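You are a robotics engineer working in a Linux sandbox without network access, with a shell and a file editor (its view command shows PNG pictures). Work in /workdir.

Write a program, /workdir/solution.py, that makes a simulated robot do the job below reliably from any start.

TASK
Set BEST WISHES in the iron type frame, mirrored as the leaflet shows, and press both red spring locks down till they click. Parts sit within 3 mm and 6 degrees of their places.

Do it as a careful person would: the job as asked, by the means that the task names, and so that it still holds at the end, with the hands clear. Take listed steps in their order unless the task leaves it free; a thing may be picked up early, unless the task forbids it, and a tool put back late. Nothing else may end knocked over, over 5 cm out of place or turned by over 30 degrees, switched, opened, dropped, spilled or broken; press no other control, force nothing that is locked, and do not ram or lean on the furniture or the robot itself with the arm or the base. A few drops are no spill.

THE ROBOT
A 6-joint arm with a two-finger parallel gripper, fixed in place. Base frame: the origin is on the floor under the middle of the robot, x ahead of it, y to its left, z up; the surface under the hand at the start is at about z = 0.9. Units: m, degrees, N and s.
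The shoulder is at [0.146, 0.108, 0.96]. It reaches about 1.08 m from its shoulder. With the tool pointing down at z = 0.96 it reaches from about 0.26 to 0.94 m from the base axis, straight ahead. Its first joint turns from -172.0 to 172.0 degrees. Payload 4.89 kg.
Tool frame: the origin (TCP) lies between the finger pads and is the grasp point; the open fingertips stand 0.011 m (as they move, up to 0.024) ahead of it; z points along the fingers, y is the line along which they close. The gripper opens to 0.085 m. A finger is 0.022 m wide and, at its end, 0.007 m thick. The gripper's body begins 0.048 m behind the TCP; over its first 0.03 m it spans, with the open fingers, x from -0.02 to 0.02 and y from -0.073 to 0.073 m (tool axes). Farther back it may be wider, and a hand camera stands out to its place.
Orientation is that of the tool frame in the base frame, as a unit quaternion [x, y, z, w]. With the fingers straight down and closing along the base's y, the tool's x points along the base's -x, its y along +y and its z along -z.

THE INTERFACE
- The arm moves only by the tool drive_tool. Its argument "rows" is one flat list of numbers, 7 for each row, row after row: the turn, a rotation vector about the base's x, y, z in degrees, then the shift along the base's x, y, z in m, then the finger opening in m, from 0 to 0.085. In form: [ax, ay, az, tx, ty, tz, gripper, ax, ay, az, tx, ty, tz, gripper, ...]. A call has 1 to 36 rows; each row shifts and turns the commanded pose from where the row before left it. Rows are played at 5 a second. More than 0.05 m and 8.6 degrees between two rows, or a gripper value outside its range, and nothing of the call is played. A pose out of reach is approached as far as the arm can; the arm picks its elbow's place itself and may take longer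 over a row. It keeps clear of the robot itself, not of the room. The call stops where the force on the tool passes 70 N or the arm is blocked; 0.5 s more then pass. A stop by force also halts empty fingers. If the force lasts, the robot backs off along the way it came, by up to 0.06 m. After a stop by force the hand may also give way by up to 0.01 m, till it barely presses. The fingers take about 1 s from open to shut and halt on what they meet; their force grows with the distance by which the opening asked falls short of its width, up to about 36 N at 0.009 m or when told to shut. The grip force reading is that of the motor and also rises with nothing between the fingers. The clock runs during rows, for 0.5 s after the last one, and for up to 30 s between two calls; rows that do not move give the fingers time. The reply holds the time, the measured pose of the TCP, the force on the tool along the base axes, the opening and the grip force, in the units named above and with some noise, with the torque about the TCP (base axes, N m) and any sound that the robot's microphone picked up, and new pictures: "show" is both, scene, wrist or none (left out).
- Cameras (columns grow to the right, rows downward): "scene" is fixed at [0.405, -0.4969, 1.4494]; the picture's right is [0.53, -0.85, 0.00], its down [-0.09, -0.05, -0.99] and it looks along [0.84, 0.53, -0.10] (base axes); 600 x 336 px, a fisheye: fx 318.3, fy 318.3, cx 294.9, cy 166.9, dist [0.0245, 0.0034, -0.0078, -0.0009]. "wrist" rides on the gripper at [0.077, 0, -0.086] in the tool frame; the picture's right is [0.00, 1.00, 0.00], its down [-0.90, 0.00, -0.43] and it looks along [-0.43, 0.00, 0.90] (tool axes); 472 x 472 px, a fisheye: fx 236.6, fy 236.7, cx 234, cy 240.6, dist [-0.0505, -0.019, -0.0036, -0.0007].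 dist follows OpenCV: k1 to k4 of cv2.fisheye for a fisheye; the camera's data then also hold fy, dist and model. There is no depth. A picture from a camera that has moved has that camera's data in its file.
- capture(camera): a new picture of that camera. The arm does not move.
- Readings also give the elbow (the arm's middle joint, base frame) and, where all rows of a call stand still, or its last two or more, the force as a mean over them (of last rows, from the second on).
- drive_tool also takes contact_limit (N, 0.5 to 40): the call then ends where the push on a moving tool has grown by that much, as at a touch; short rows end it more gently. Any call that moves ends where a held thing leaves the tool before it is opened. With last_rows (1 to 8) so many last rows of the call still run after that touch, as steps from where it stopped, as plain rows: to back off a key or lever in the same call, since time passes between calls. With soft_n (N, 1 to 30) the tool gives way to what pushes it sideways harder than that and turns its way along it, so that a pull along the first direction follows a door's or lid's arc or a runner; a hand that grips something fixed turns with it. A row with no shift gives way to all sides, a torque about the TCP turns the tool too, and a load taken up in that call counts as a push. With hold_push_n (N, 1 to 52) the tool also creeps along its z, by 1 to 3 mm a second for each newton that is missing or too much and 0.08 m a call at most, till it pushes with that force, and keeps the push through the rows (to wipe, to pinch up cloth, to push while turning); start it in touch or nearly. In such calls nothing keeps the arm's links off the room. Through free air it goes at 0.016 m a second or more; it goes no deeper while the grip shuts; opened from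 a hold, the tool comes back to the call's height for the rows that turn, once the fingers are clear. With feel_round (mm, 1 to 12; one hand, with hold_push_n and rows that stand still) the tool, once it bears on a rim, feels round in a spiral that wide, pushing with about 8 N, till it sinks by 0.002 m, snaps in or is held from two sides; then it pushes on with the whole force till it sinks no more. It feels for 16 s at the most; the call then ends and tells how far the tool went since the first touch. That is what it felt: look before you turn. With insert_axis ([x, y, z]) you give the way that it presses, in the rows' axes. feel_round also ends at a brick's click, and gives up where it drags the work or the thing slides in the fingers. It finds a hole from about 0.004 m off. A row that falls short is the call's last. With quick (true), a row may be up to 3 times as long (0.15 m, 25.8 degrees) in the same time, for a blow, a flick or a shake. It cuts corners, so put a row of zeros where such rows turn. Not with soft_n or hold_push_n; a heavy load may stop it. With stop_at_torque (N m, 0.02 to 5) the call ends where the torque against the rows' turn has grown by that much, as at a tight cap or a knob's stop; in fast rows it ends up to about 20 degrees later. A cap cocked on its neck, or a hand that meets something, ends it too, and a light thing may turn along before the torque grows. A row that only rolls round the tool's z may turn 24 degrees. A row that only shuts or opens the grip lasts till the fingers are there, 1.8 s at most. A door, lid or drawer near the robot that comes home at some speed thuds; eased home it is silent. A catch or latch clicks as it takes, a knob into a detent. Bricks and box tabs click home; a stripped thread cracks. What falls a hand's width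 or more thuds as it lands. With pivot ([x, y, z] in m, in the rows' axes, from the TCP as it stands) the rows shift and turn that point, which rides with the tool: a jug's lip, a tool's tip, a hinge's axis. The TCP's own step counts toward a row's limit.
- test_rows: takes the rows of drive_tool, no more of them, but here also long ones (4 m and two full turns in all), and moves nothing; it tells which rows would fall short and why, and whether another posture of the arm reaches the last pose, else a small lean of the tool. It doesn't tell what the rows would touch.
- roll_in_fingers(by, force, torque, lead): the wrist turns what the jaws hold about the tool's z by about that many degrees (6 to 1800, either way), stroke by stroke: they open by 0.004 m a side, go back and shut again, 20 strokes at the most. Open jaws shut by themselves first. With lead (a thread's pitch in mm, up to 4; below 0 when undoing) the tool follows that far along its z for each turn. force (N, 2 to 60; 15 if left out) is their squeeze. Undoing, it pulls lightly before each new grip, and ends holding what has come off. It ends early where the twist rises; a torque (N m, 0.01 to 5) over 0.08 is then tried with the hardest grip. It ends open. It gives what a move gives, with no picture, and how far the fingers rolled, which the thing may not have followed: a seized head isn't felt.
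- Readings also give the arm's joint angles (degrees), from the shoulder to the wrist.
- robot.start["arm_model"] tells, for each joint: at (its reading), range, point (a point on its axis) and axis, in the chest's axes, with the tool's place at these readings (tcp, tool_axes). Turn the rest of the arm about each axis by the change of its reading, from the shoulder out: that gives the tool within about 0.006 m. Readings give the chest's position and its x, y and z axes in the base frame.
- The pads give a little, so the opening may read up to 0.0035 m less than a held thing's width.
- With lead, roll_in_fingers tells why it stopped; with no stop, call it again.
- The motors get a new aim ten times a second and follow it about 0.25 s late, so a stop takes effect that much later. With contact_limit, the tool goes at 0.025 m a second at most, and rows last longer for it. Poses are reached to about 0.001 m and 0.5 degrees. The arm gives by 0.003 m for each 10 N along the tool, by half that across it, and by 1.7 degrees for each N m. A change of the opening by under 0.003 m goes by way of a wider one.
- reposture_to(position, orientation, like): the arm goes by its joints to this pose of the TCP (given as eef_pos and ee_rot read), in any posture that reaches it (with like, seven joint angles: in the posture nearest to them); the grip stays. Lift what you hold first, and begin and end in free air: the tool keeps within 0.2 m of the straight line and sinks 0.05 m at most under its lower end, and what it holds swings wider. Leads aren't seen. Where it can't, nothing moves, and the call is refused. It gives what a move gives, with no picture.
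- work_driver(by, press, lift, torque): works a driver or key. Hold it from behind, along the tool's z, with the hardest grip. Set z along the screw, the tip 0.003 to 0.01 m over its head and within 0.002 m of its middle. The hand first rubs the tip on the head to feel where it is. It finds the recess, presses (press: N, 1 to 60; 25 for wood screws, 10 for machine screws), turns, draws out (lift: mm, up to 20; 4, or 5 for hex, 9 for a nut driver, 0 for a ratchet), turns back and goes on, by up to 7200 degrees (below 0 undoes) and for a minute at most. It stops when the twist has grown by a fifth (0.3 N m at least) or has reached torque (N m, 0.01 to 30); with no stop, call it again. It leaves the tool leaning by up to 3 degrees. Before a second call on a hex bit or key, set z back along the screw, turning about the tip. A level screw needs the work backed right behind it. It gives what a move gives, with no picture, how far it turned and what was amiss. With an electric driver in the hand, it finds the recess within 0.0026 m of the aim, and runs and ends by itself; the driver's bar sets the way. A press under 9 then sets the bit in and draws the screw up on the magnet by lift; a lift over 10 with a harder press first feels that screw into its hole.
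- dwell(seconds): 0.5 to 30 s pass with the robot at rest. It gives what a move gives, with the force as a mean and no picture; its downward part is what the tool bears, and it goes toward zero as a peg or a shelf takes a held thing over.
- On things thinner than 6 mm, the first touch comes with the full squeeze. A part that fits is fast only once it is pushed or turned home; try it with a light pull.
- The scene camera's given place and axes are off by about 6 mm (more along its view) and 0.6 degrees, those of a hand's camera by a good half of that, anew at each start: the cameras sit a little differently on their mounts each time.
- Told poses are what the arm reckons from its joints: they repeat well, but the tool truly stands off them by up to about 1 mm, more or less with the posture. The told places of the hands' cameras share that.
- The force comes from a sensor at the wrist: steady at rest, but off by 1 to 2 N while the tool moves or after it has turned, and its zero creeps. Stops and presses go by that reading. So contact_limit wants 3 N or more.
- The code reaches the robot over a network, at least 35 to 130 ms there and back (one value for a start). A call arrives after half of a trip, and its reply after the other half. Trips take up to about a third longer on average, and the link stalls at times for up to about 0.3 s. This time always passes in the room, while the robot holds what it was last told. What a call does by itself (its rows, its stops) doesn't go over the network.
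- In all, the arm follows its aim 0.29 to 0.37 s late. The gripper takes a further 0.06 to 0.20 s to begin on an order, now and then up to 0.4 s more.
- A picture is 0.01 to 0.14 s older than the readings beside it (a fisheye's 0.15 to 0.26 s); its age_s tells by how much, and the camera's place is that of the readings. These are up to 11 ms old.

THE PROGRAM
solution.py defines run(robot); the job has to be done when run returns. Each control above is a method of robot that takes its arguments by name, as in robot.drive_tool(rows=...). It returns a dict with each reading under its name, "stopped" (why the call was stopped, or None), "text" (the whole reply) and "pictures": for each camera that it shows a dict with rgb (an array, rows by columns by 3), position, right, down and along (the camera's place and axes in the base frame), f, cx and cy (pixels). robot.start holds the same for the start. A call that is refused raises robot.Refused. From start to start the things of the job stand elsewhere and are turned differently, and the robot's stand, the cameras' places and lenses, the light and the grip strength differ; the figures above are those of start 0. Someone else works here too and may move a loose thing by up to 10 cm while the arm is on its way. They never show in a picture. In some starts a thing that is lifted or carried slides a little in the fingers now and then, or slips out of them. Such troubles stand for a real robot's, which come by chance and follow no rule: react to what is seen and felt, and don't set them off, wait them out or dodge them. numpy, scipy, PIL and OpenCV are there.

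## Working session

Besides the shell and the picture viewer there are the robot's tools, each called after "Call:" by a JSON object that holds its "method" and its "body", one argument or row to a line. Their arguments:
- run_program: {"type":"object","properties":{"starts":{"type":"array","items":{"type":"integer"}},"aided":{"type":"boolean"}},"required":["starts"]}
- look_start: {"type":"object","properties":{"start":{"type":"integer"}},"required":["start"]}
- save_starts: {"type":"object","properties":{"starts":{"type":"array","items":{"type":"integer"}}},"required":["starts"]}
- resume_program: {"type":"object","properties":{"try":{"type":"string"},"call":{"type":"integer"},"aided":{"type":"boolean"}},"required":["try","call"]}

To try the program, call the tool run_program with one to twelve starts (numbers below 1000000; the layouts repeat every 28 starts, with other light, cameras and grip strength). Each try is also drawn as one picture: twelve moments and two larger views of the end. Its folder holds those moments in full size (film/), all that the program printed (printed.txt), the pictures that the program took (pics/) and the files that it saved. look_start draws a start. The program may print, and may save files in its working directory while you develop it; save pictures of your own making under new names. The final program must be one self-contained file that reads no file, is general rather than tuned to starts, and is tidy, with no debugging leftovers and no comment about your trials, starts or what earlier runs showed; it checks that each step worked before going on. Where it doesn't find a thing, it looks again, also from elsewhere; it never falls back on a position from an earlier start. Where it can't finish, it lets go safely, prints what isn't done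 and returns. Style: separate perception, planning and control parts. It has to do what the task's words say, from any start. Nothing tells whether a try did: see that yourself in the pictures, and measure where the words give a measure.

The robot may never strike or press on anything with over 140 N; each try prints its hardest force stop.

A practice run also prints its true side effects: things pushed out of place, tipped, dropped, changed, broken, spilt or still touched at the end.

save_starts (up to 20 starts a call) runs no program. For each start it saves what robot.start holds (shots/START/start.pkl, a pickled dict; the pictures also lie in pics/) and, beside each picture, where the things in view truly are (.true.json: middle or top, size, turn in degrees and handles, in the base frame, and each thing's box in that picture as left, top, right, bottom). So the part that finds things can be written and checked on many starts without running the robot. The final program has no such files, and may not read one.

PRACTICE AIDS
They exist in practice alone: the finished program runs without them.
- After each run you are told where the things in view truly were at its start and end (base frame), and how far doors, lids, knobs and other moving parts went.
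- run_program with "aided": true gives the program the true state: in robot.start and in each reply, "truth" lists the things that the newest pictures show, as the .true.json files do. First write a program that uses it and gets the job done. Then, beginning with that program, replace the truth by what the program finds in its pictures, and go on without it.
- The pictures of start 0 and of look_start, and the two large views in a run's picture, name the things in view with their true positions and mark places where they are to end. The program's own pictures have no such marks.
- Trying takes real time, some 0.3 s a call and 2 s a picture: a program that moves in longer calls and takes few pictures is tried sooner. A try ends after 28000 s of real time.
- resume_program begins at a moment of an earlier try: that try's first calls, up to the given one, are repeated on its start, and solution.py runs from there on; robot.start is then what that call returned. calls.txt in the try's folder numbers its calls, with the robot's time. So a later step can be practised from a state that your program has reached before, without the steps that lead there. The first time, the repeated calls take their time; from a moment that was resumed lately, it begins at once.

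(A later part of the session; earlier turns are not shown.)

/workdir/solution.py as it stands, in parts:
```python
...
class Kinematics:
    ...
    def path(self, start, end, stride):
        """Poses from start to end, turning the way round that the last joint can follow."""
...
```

View /workdir/v/x23.png

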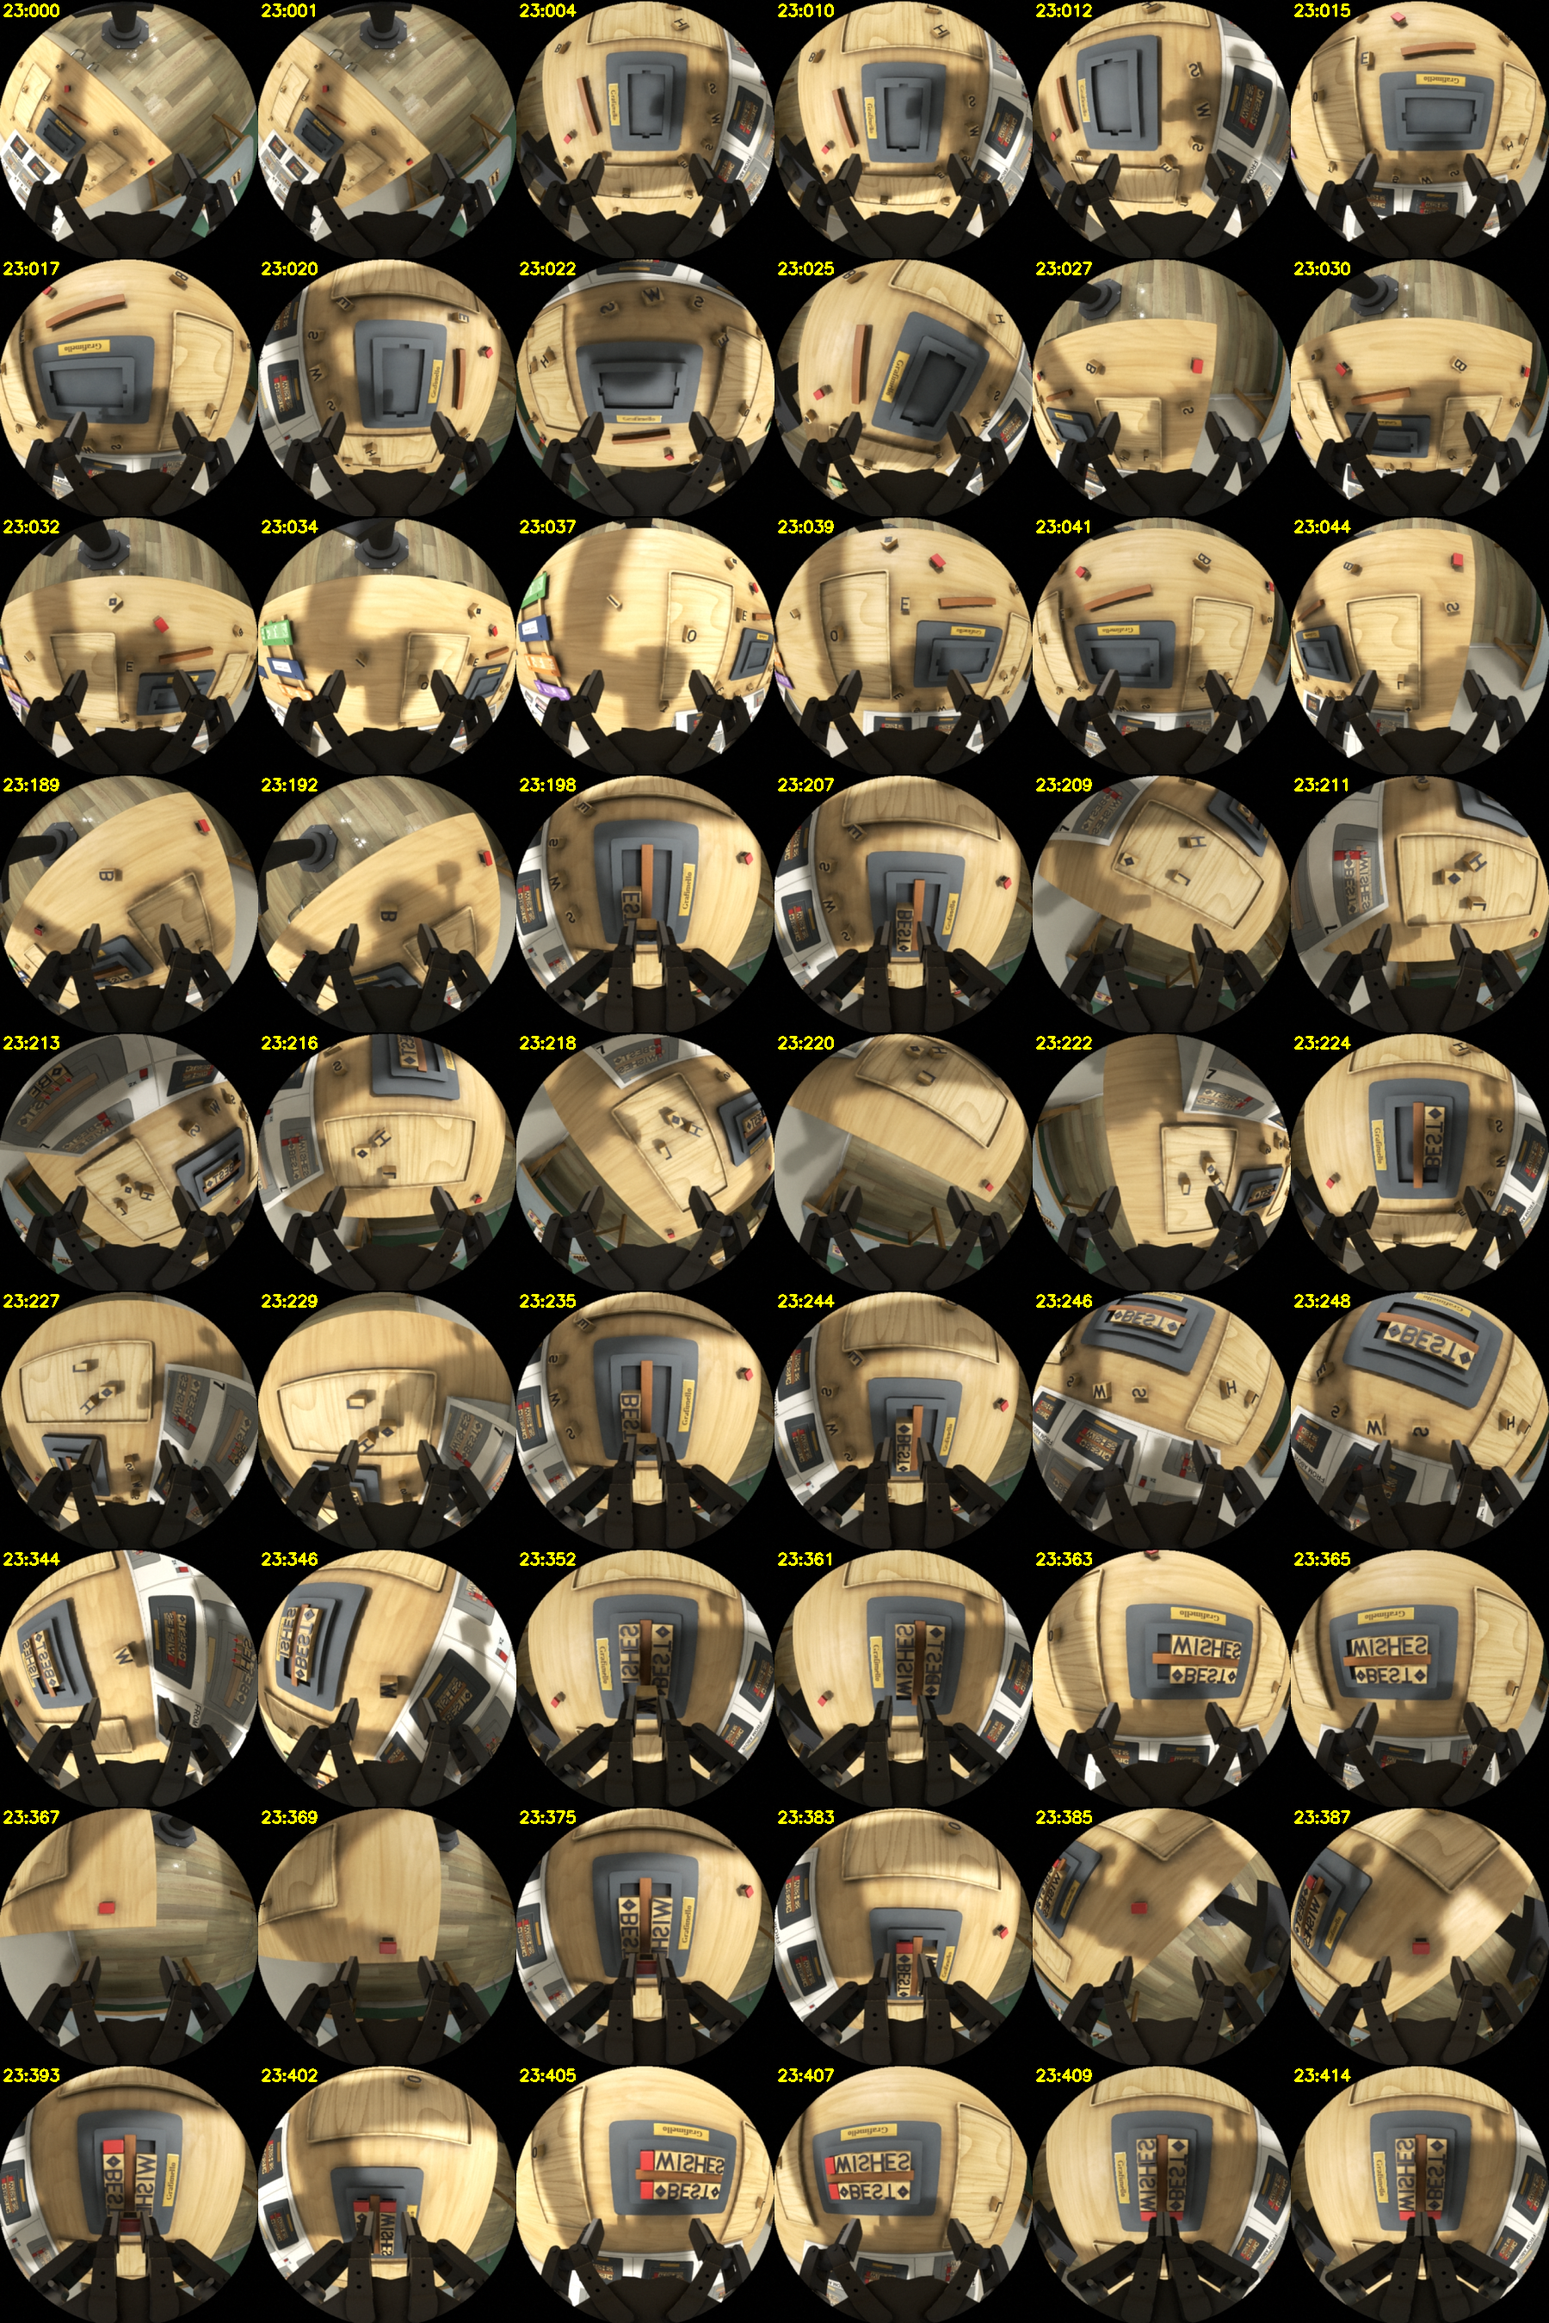

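View /workdir/v/x49.png

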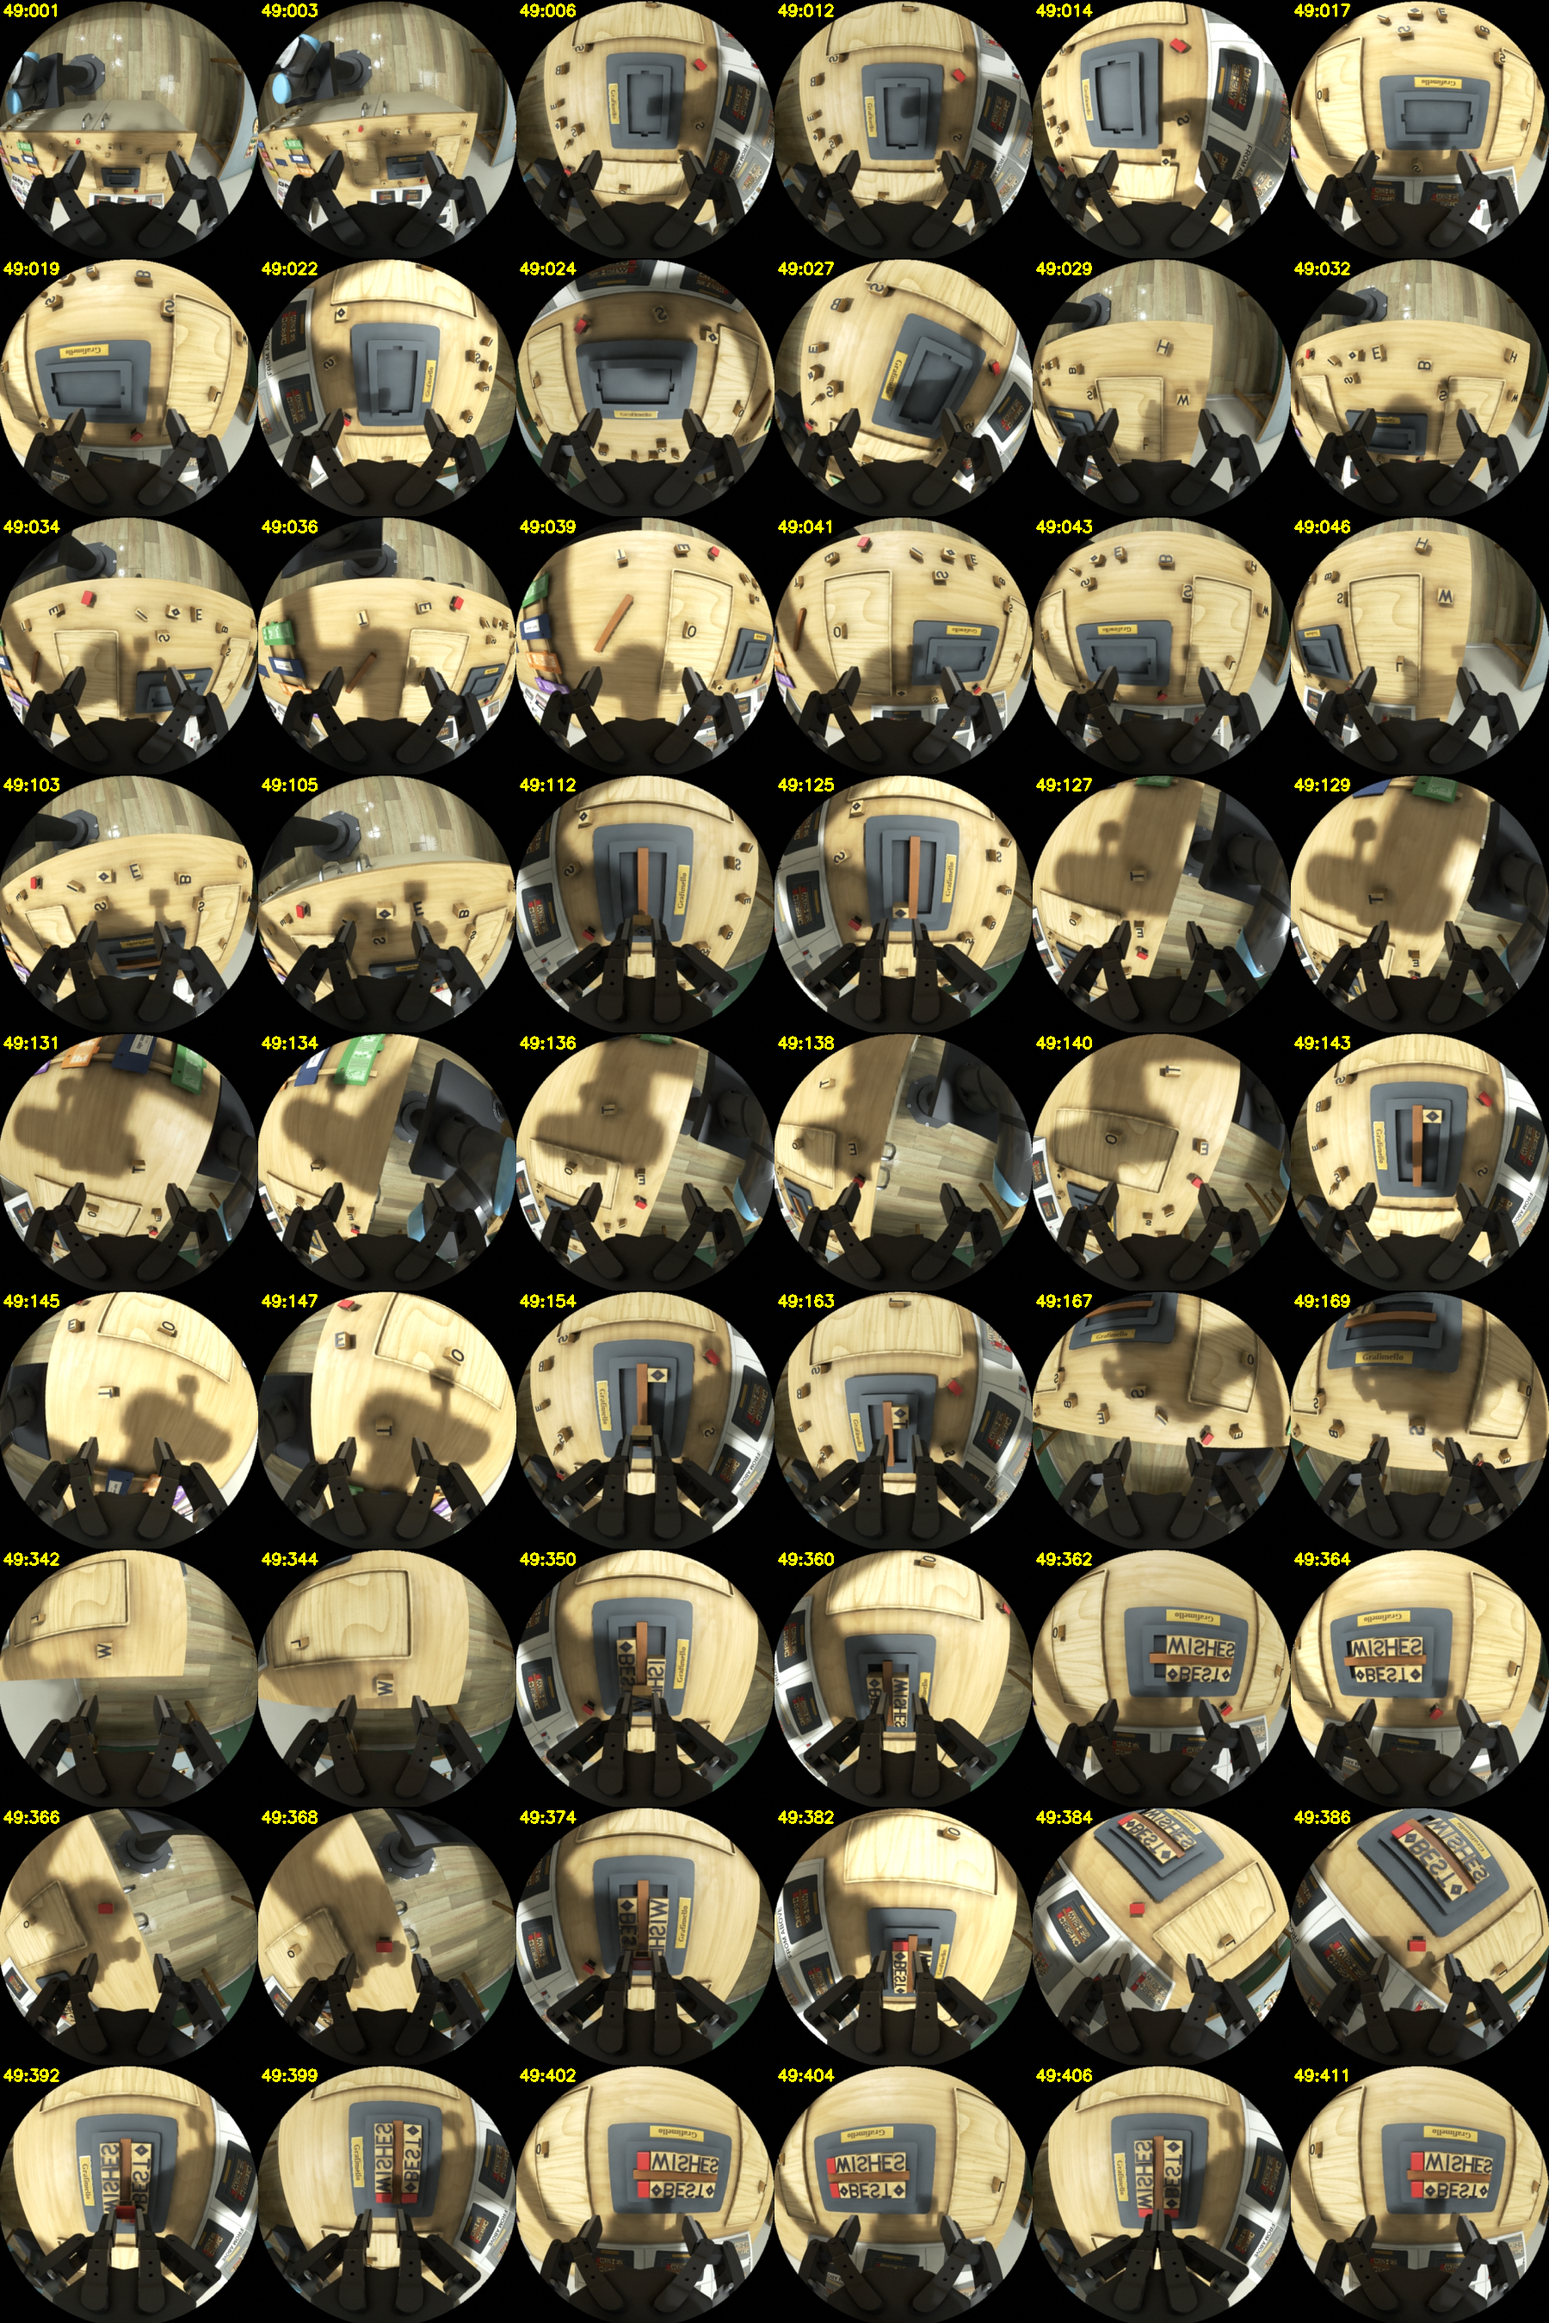

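View /workdir/v/x54.png

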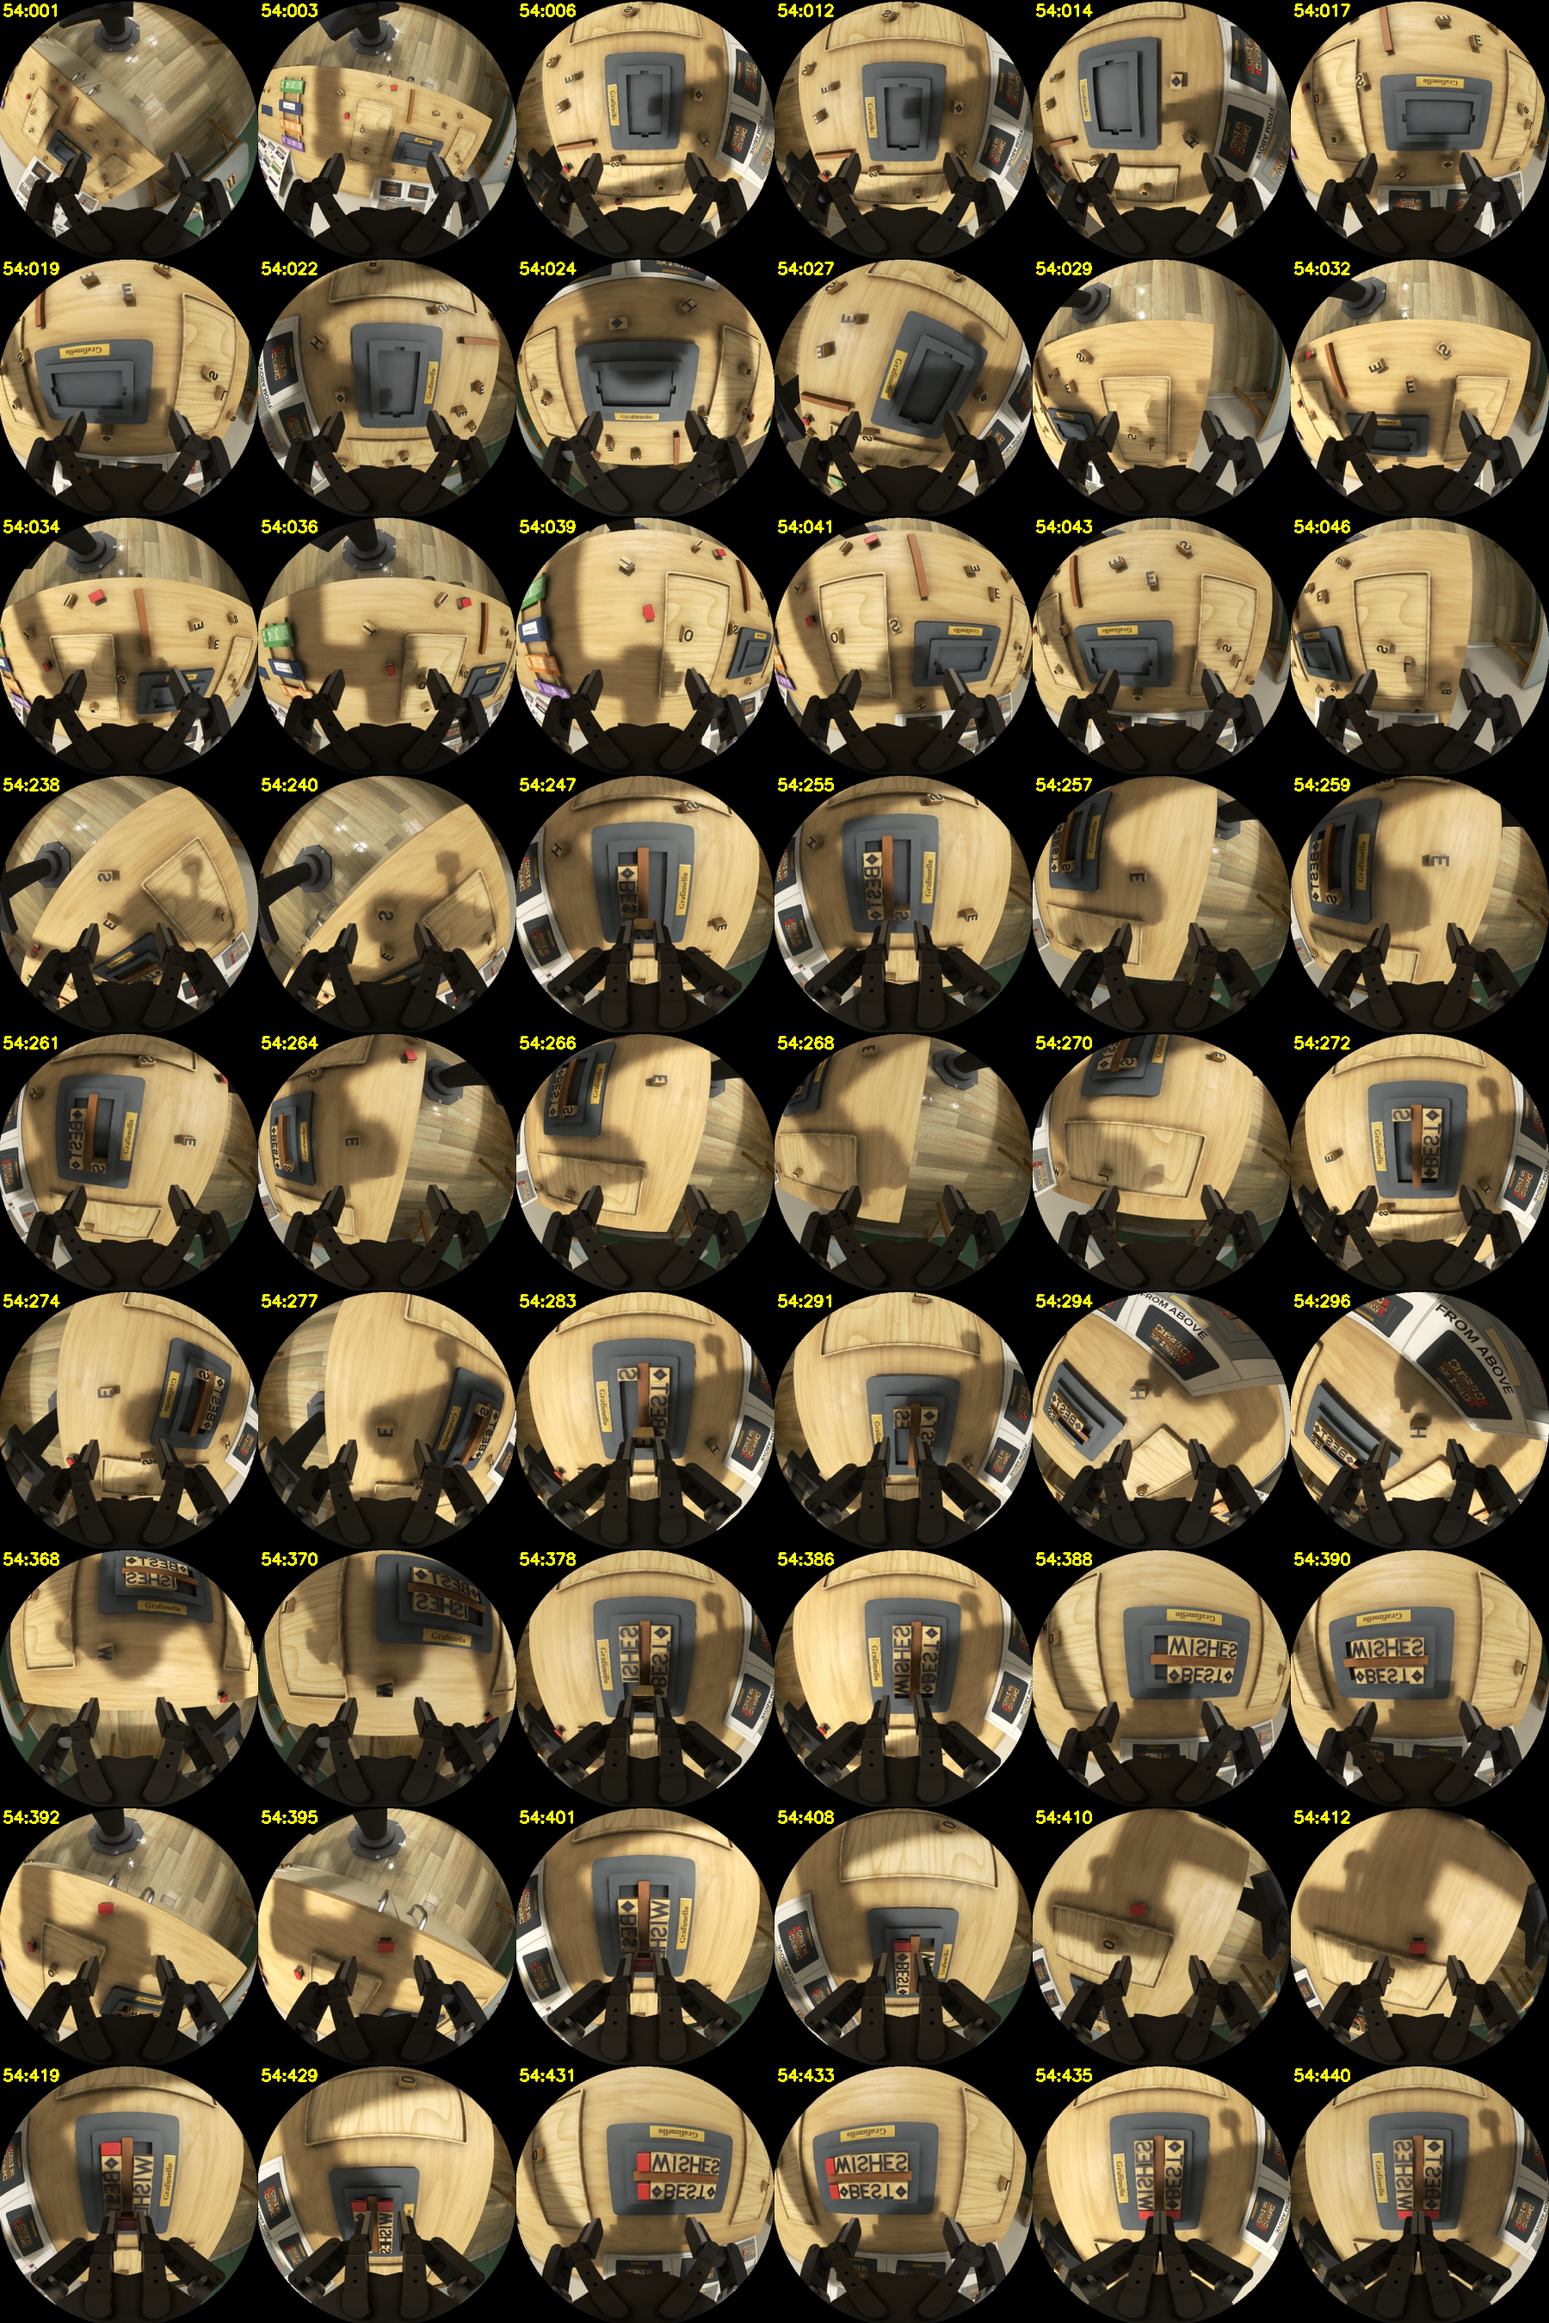

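View /workdir/v/x27.png

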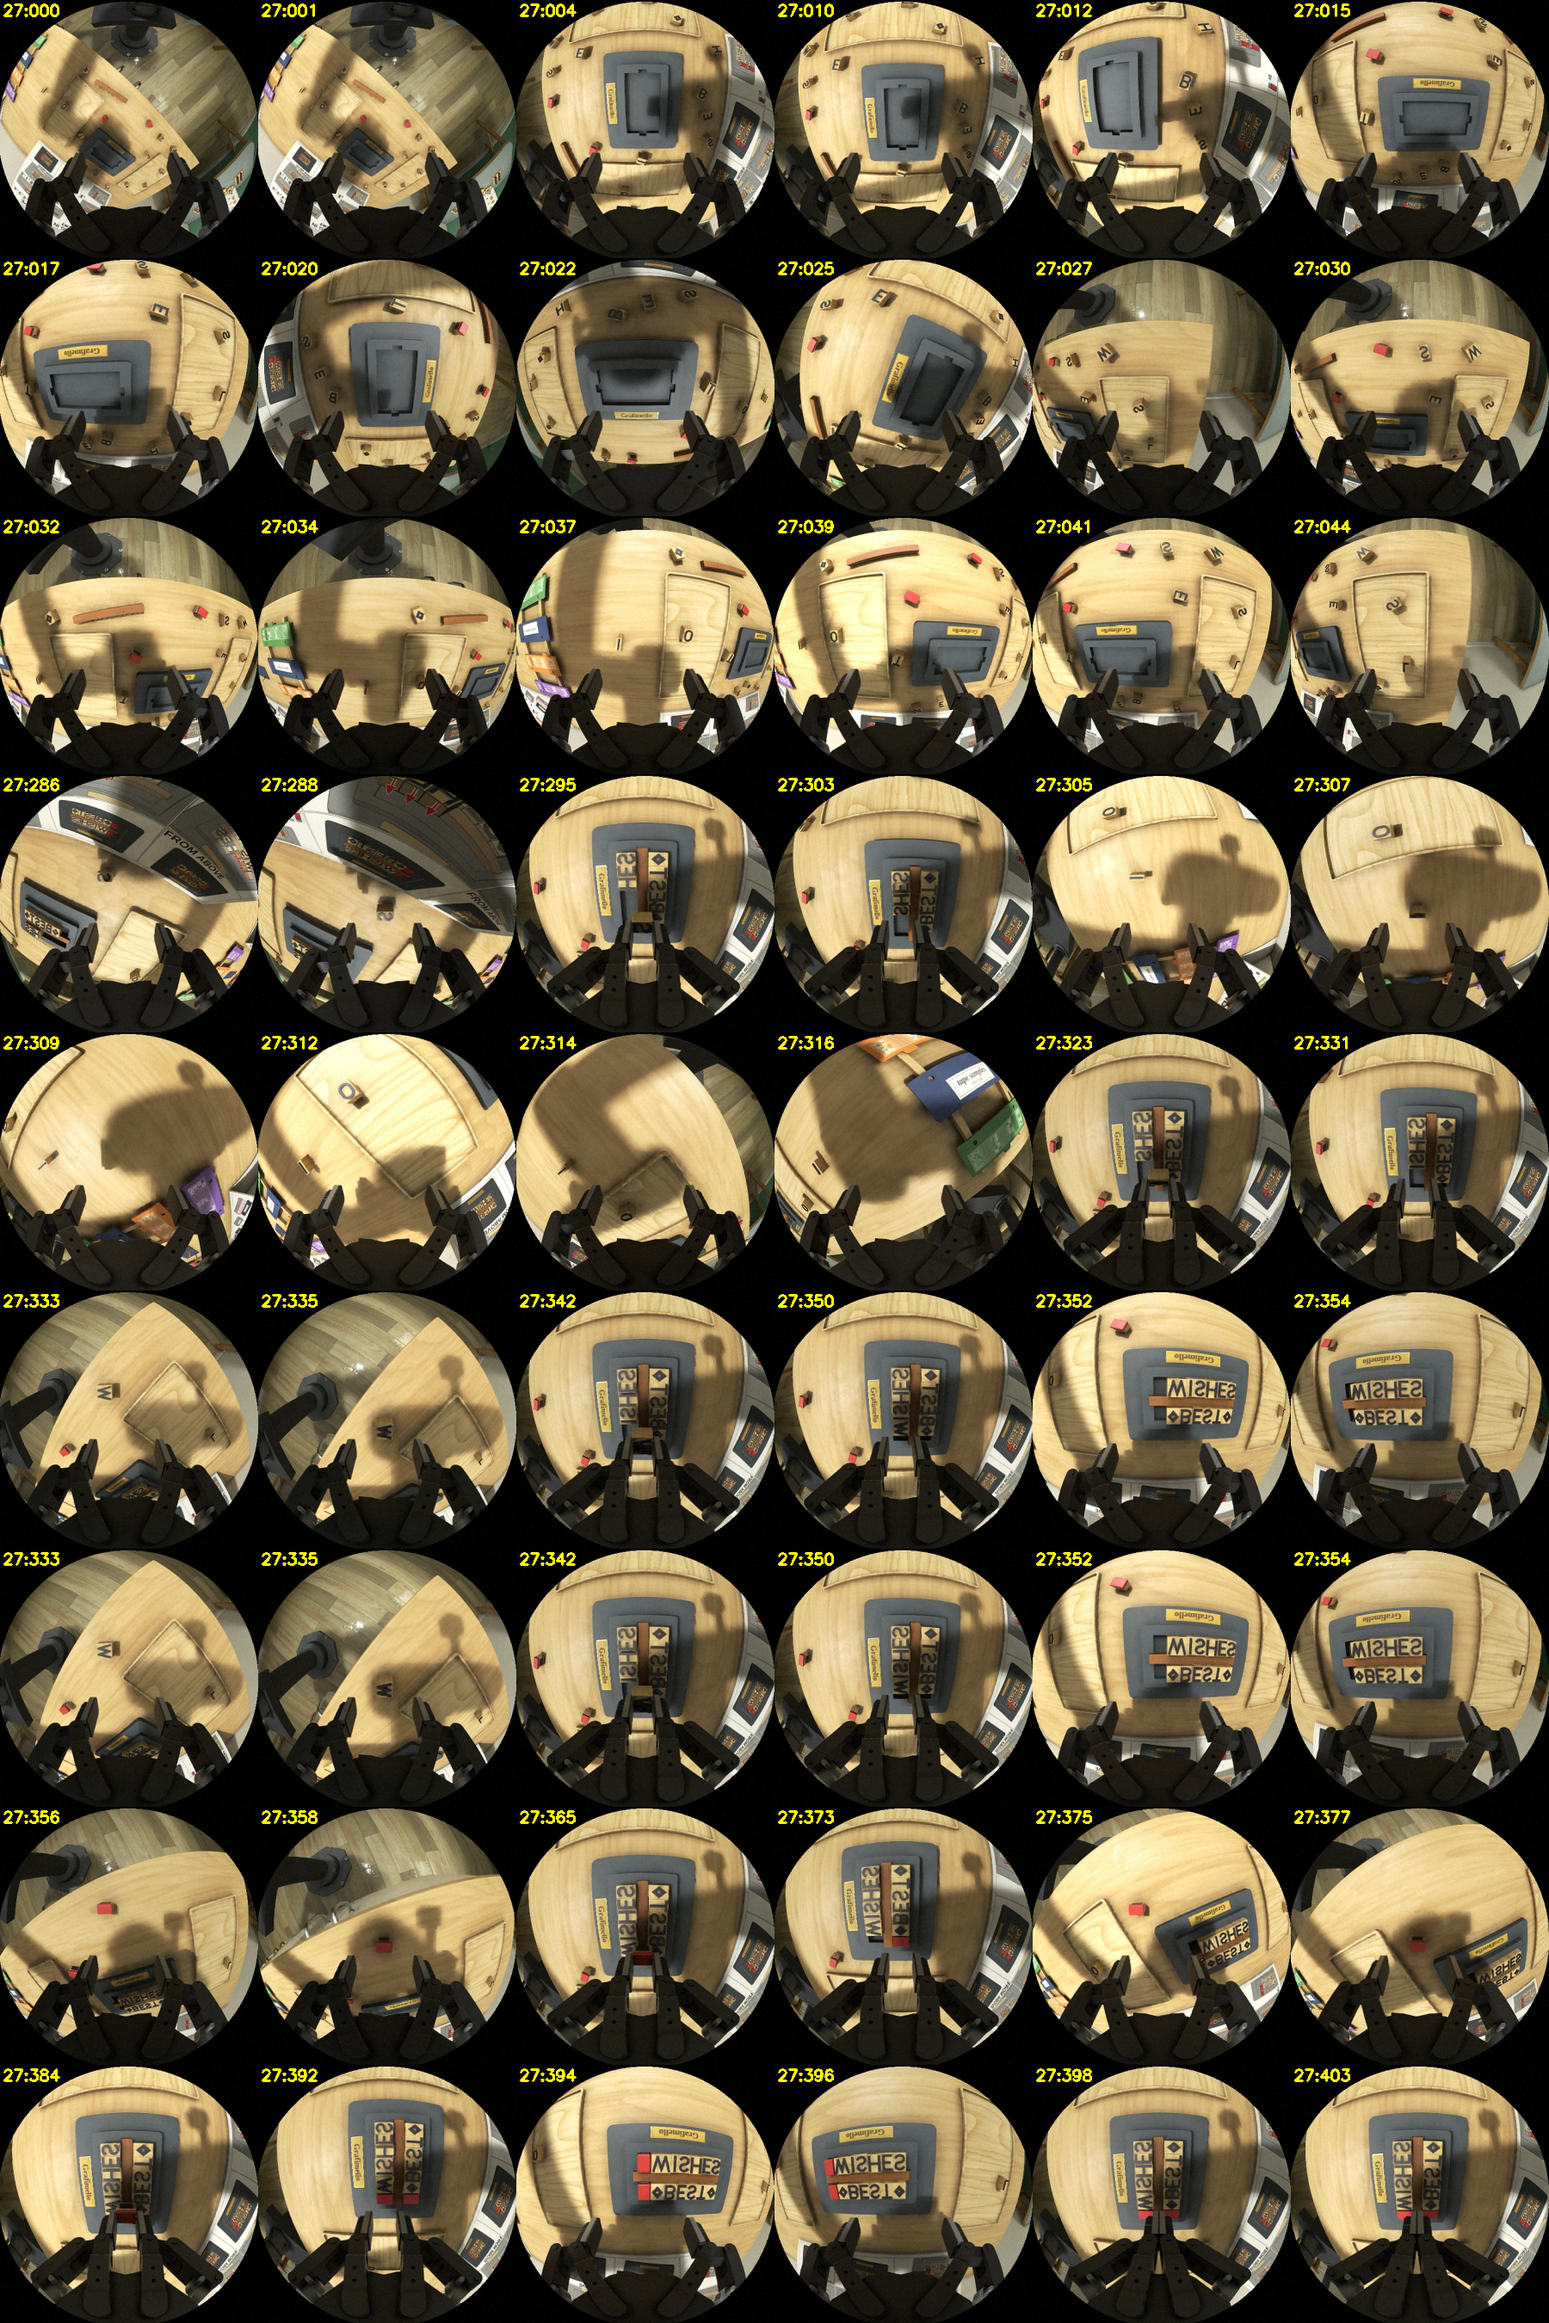

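View /workdir/v/x53.png

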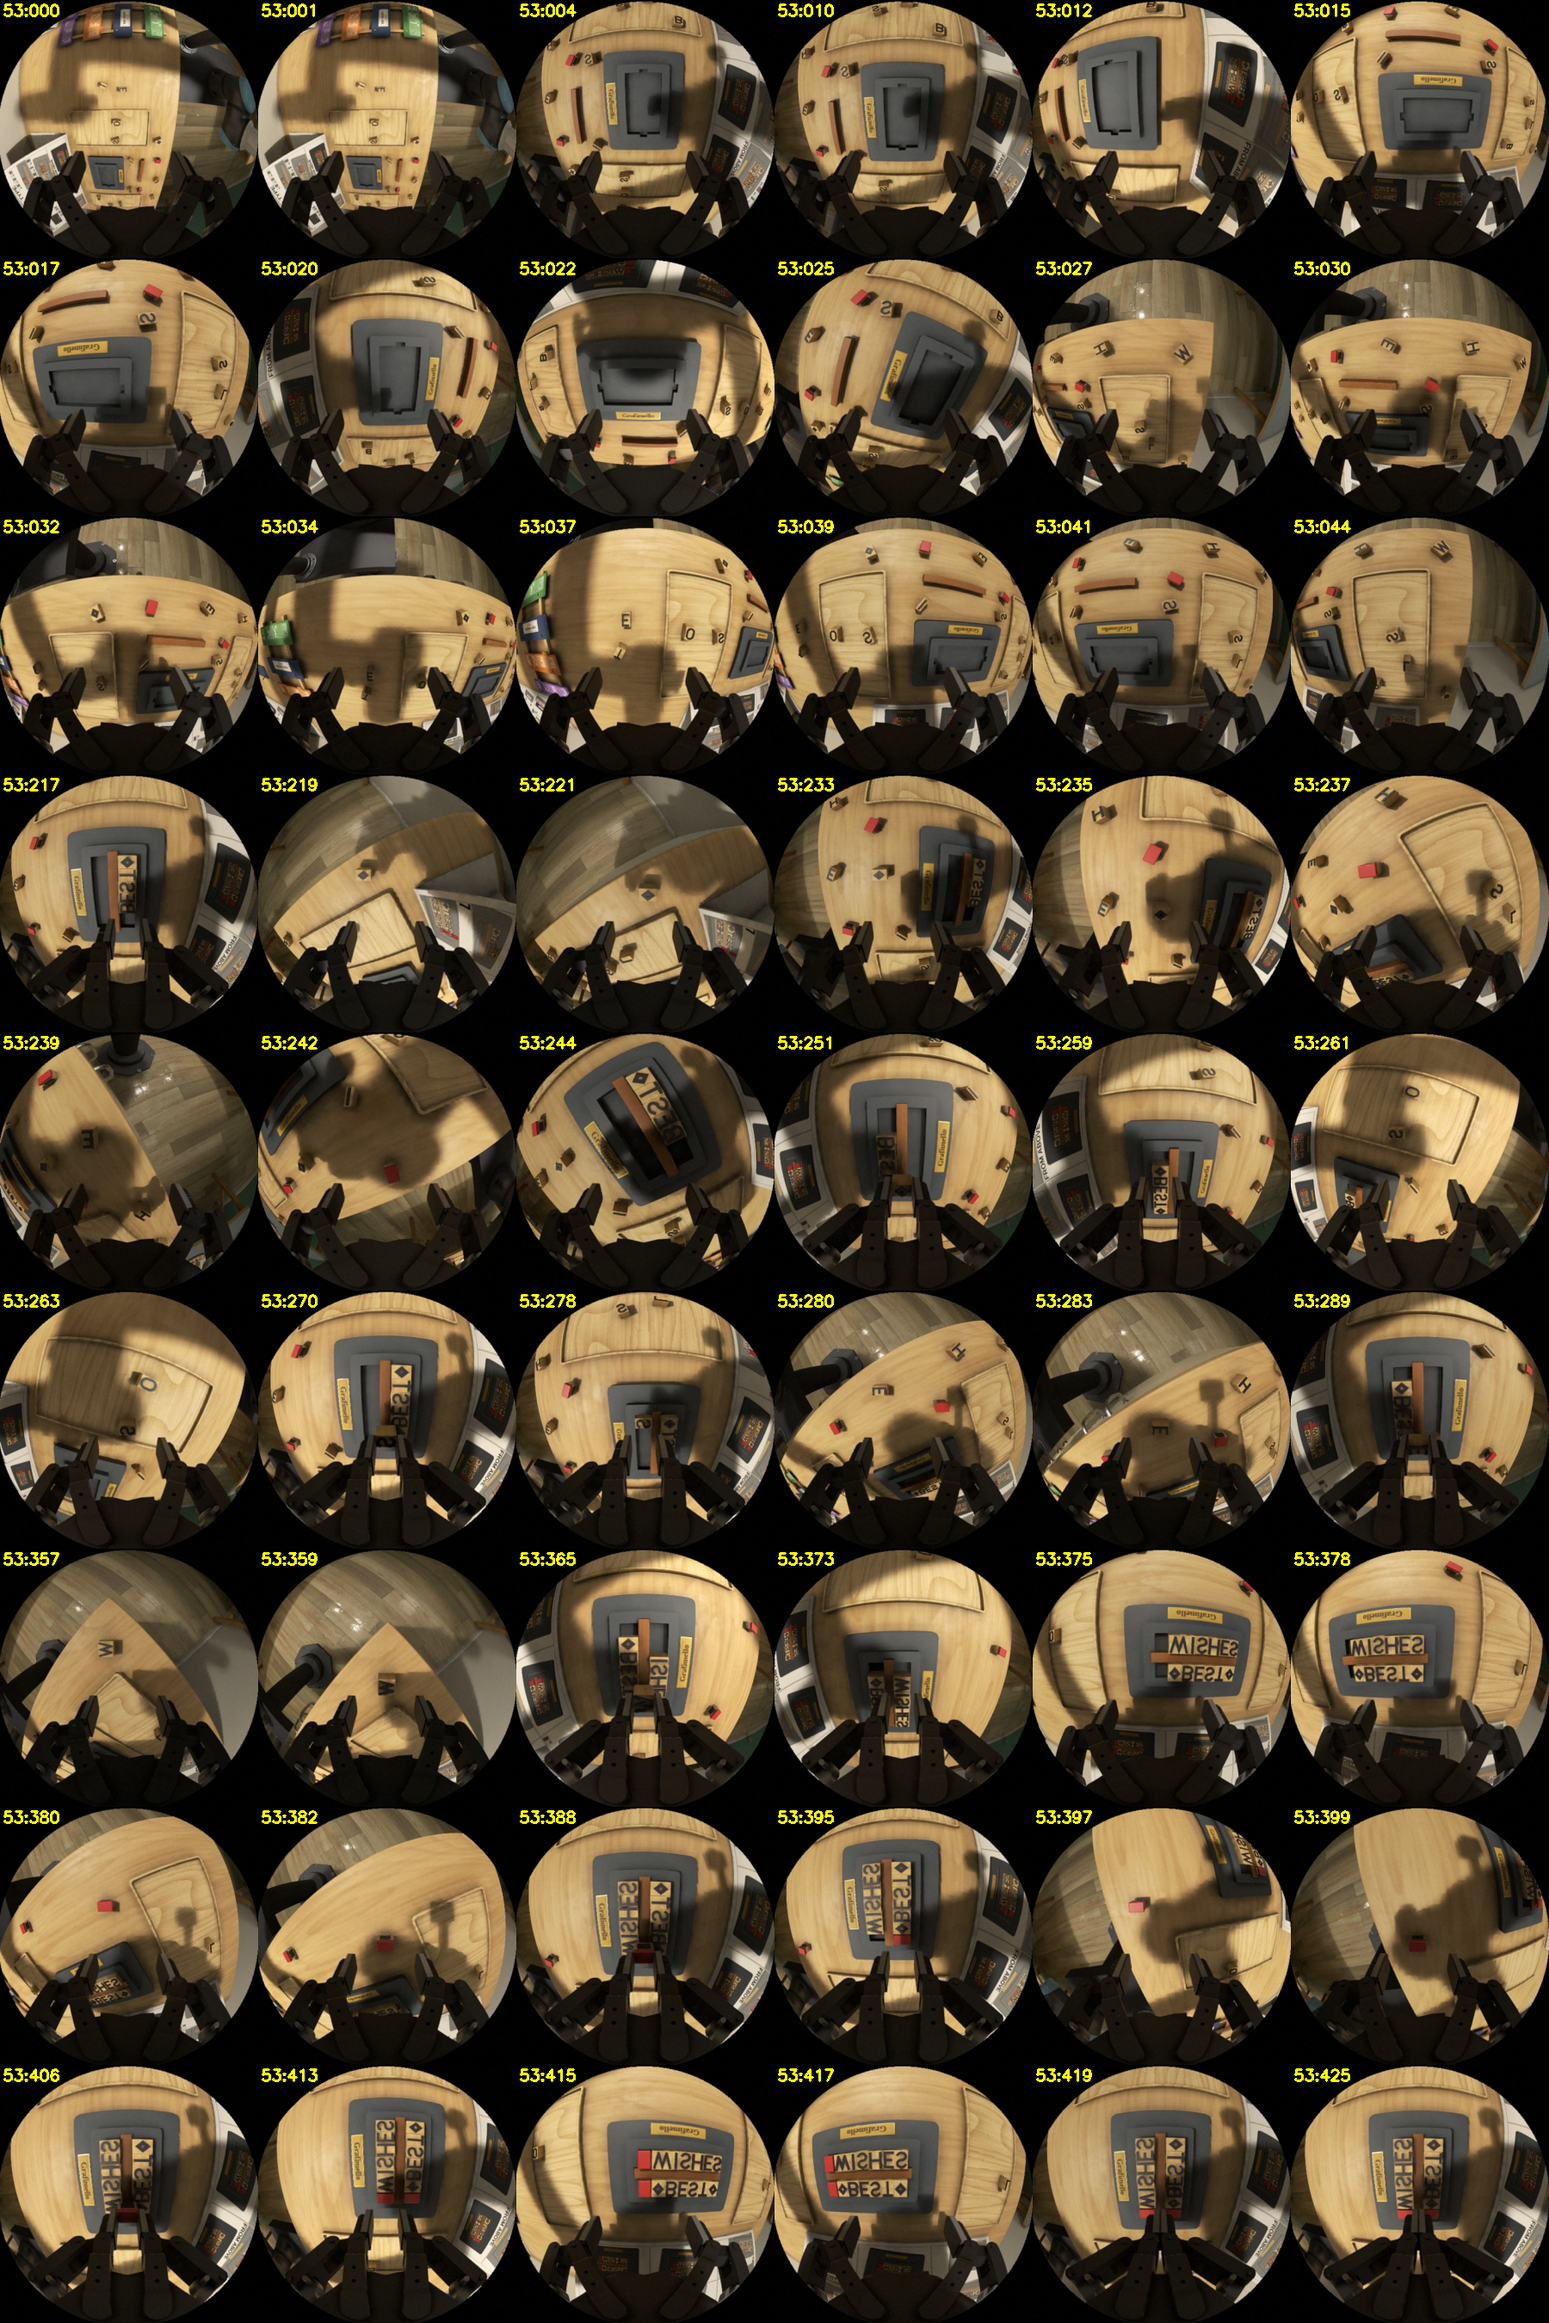

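```bash
cd /workdir && python3 - <<'E'
import glob,cv2,numpy as np,os
fs=sorted(glob.glob('runs/035_start57/pics/*wrist.png'))[41:59]
ims=[]
for f in fs:
    im=cv2.resize(cv2.imread(f),(310,310),interpolation=cv2.INTER_AREA)
    cv2.putText(im,os.path.basename(f)[:3],(3,18),0,.6,(0,255,255),2); ims.append(im)
cv2.imwrite('v/s57.png',np.vstack([np.hstack(ims[i:i+6]) for i in (0,6,12)]))
E
for d in runs/034_* runs/035_*; do cmp -s $d/solution.py solution.py && echo "$d same: $(cat $d/printed.txt)"; done
```

```text
runs/034_start20 same: The type is set and both locks have clicked.
runs/034_start21 same: The type is set and both locks have clicked.
runs/034_start22 same: The type is set and both locks have clicked.
runs/034_start23 same: The type is set and both locks have clicked.
runs/034_start24 same: The type is set and both locks have clicked.
runs/034_start25 same: The type is set and both locks have clicked.
runs/034_start26 same: The type is set and both locks have clicked.
runs/034_start27 same: The type is set and both locks have clicked.
runs/035_start49 same: The type is set and both locks have clicked.
runs/035_start50 same: The type is set and both locks have clicked.
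runs/035_start52 same: The type is set and both locks have clicked.
runs/035_start53 same: The type is set and both locks have clicked.
runs/035_start54 same: The type is set and both locks have clicked.
runs/035_start57 same: The type is set and both locks have clicked.
```

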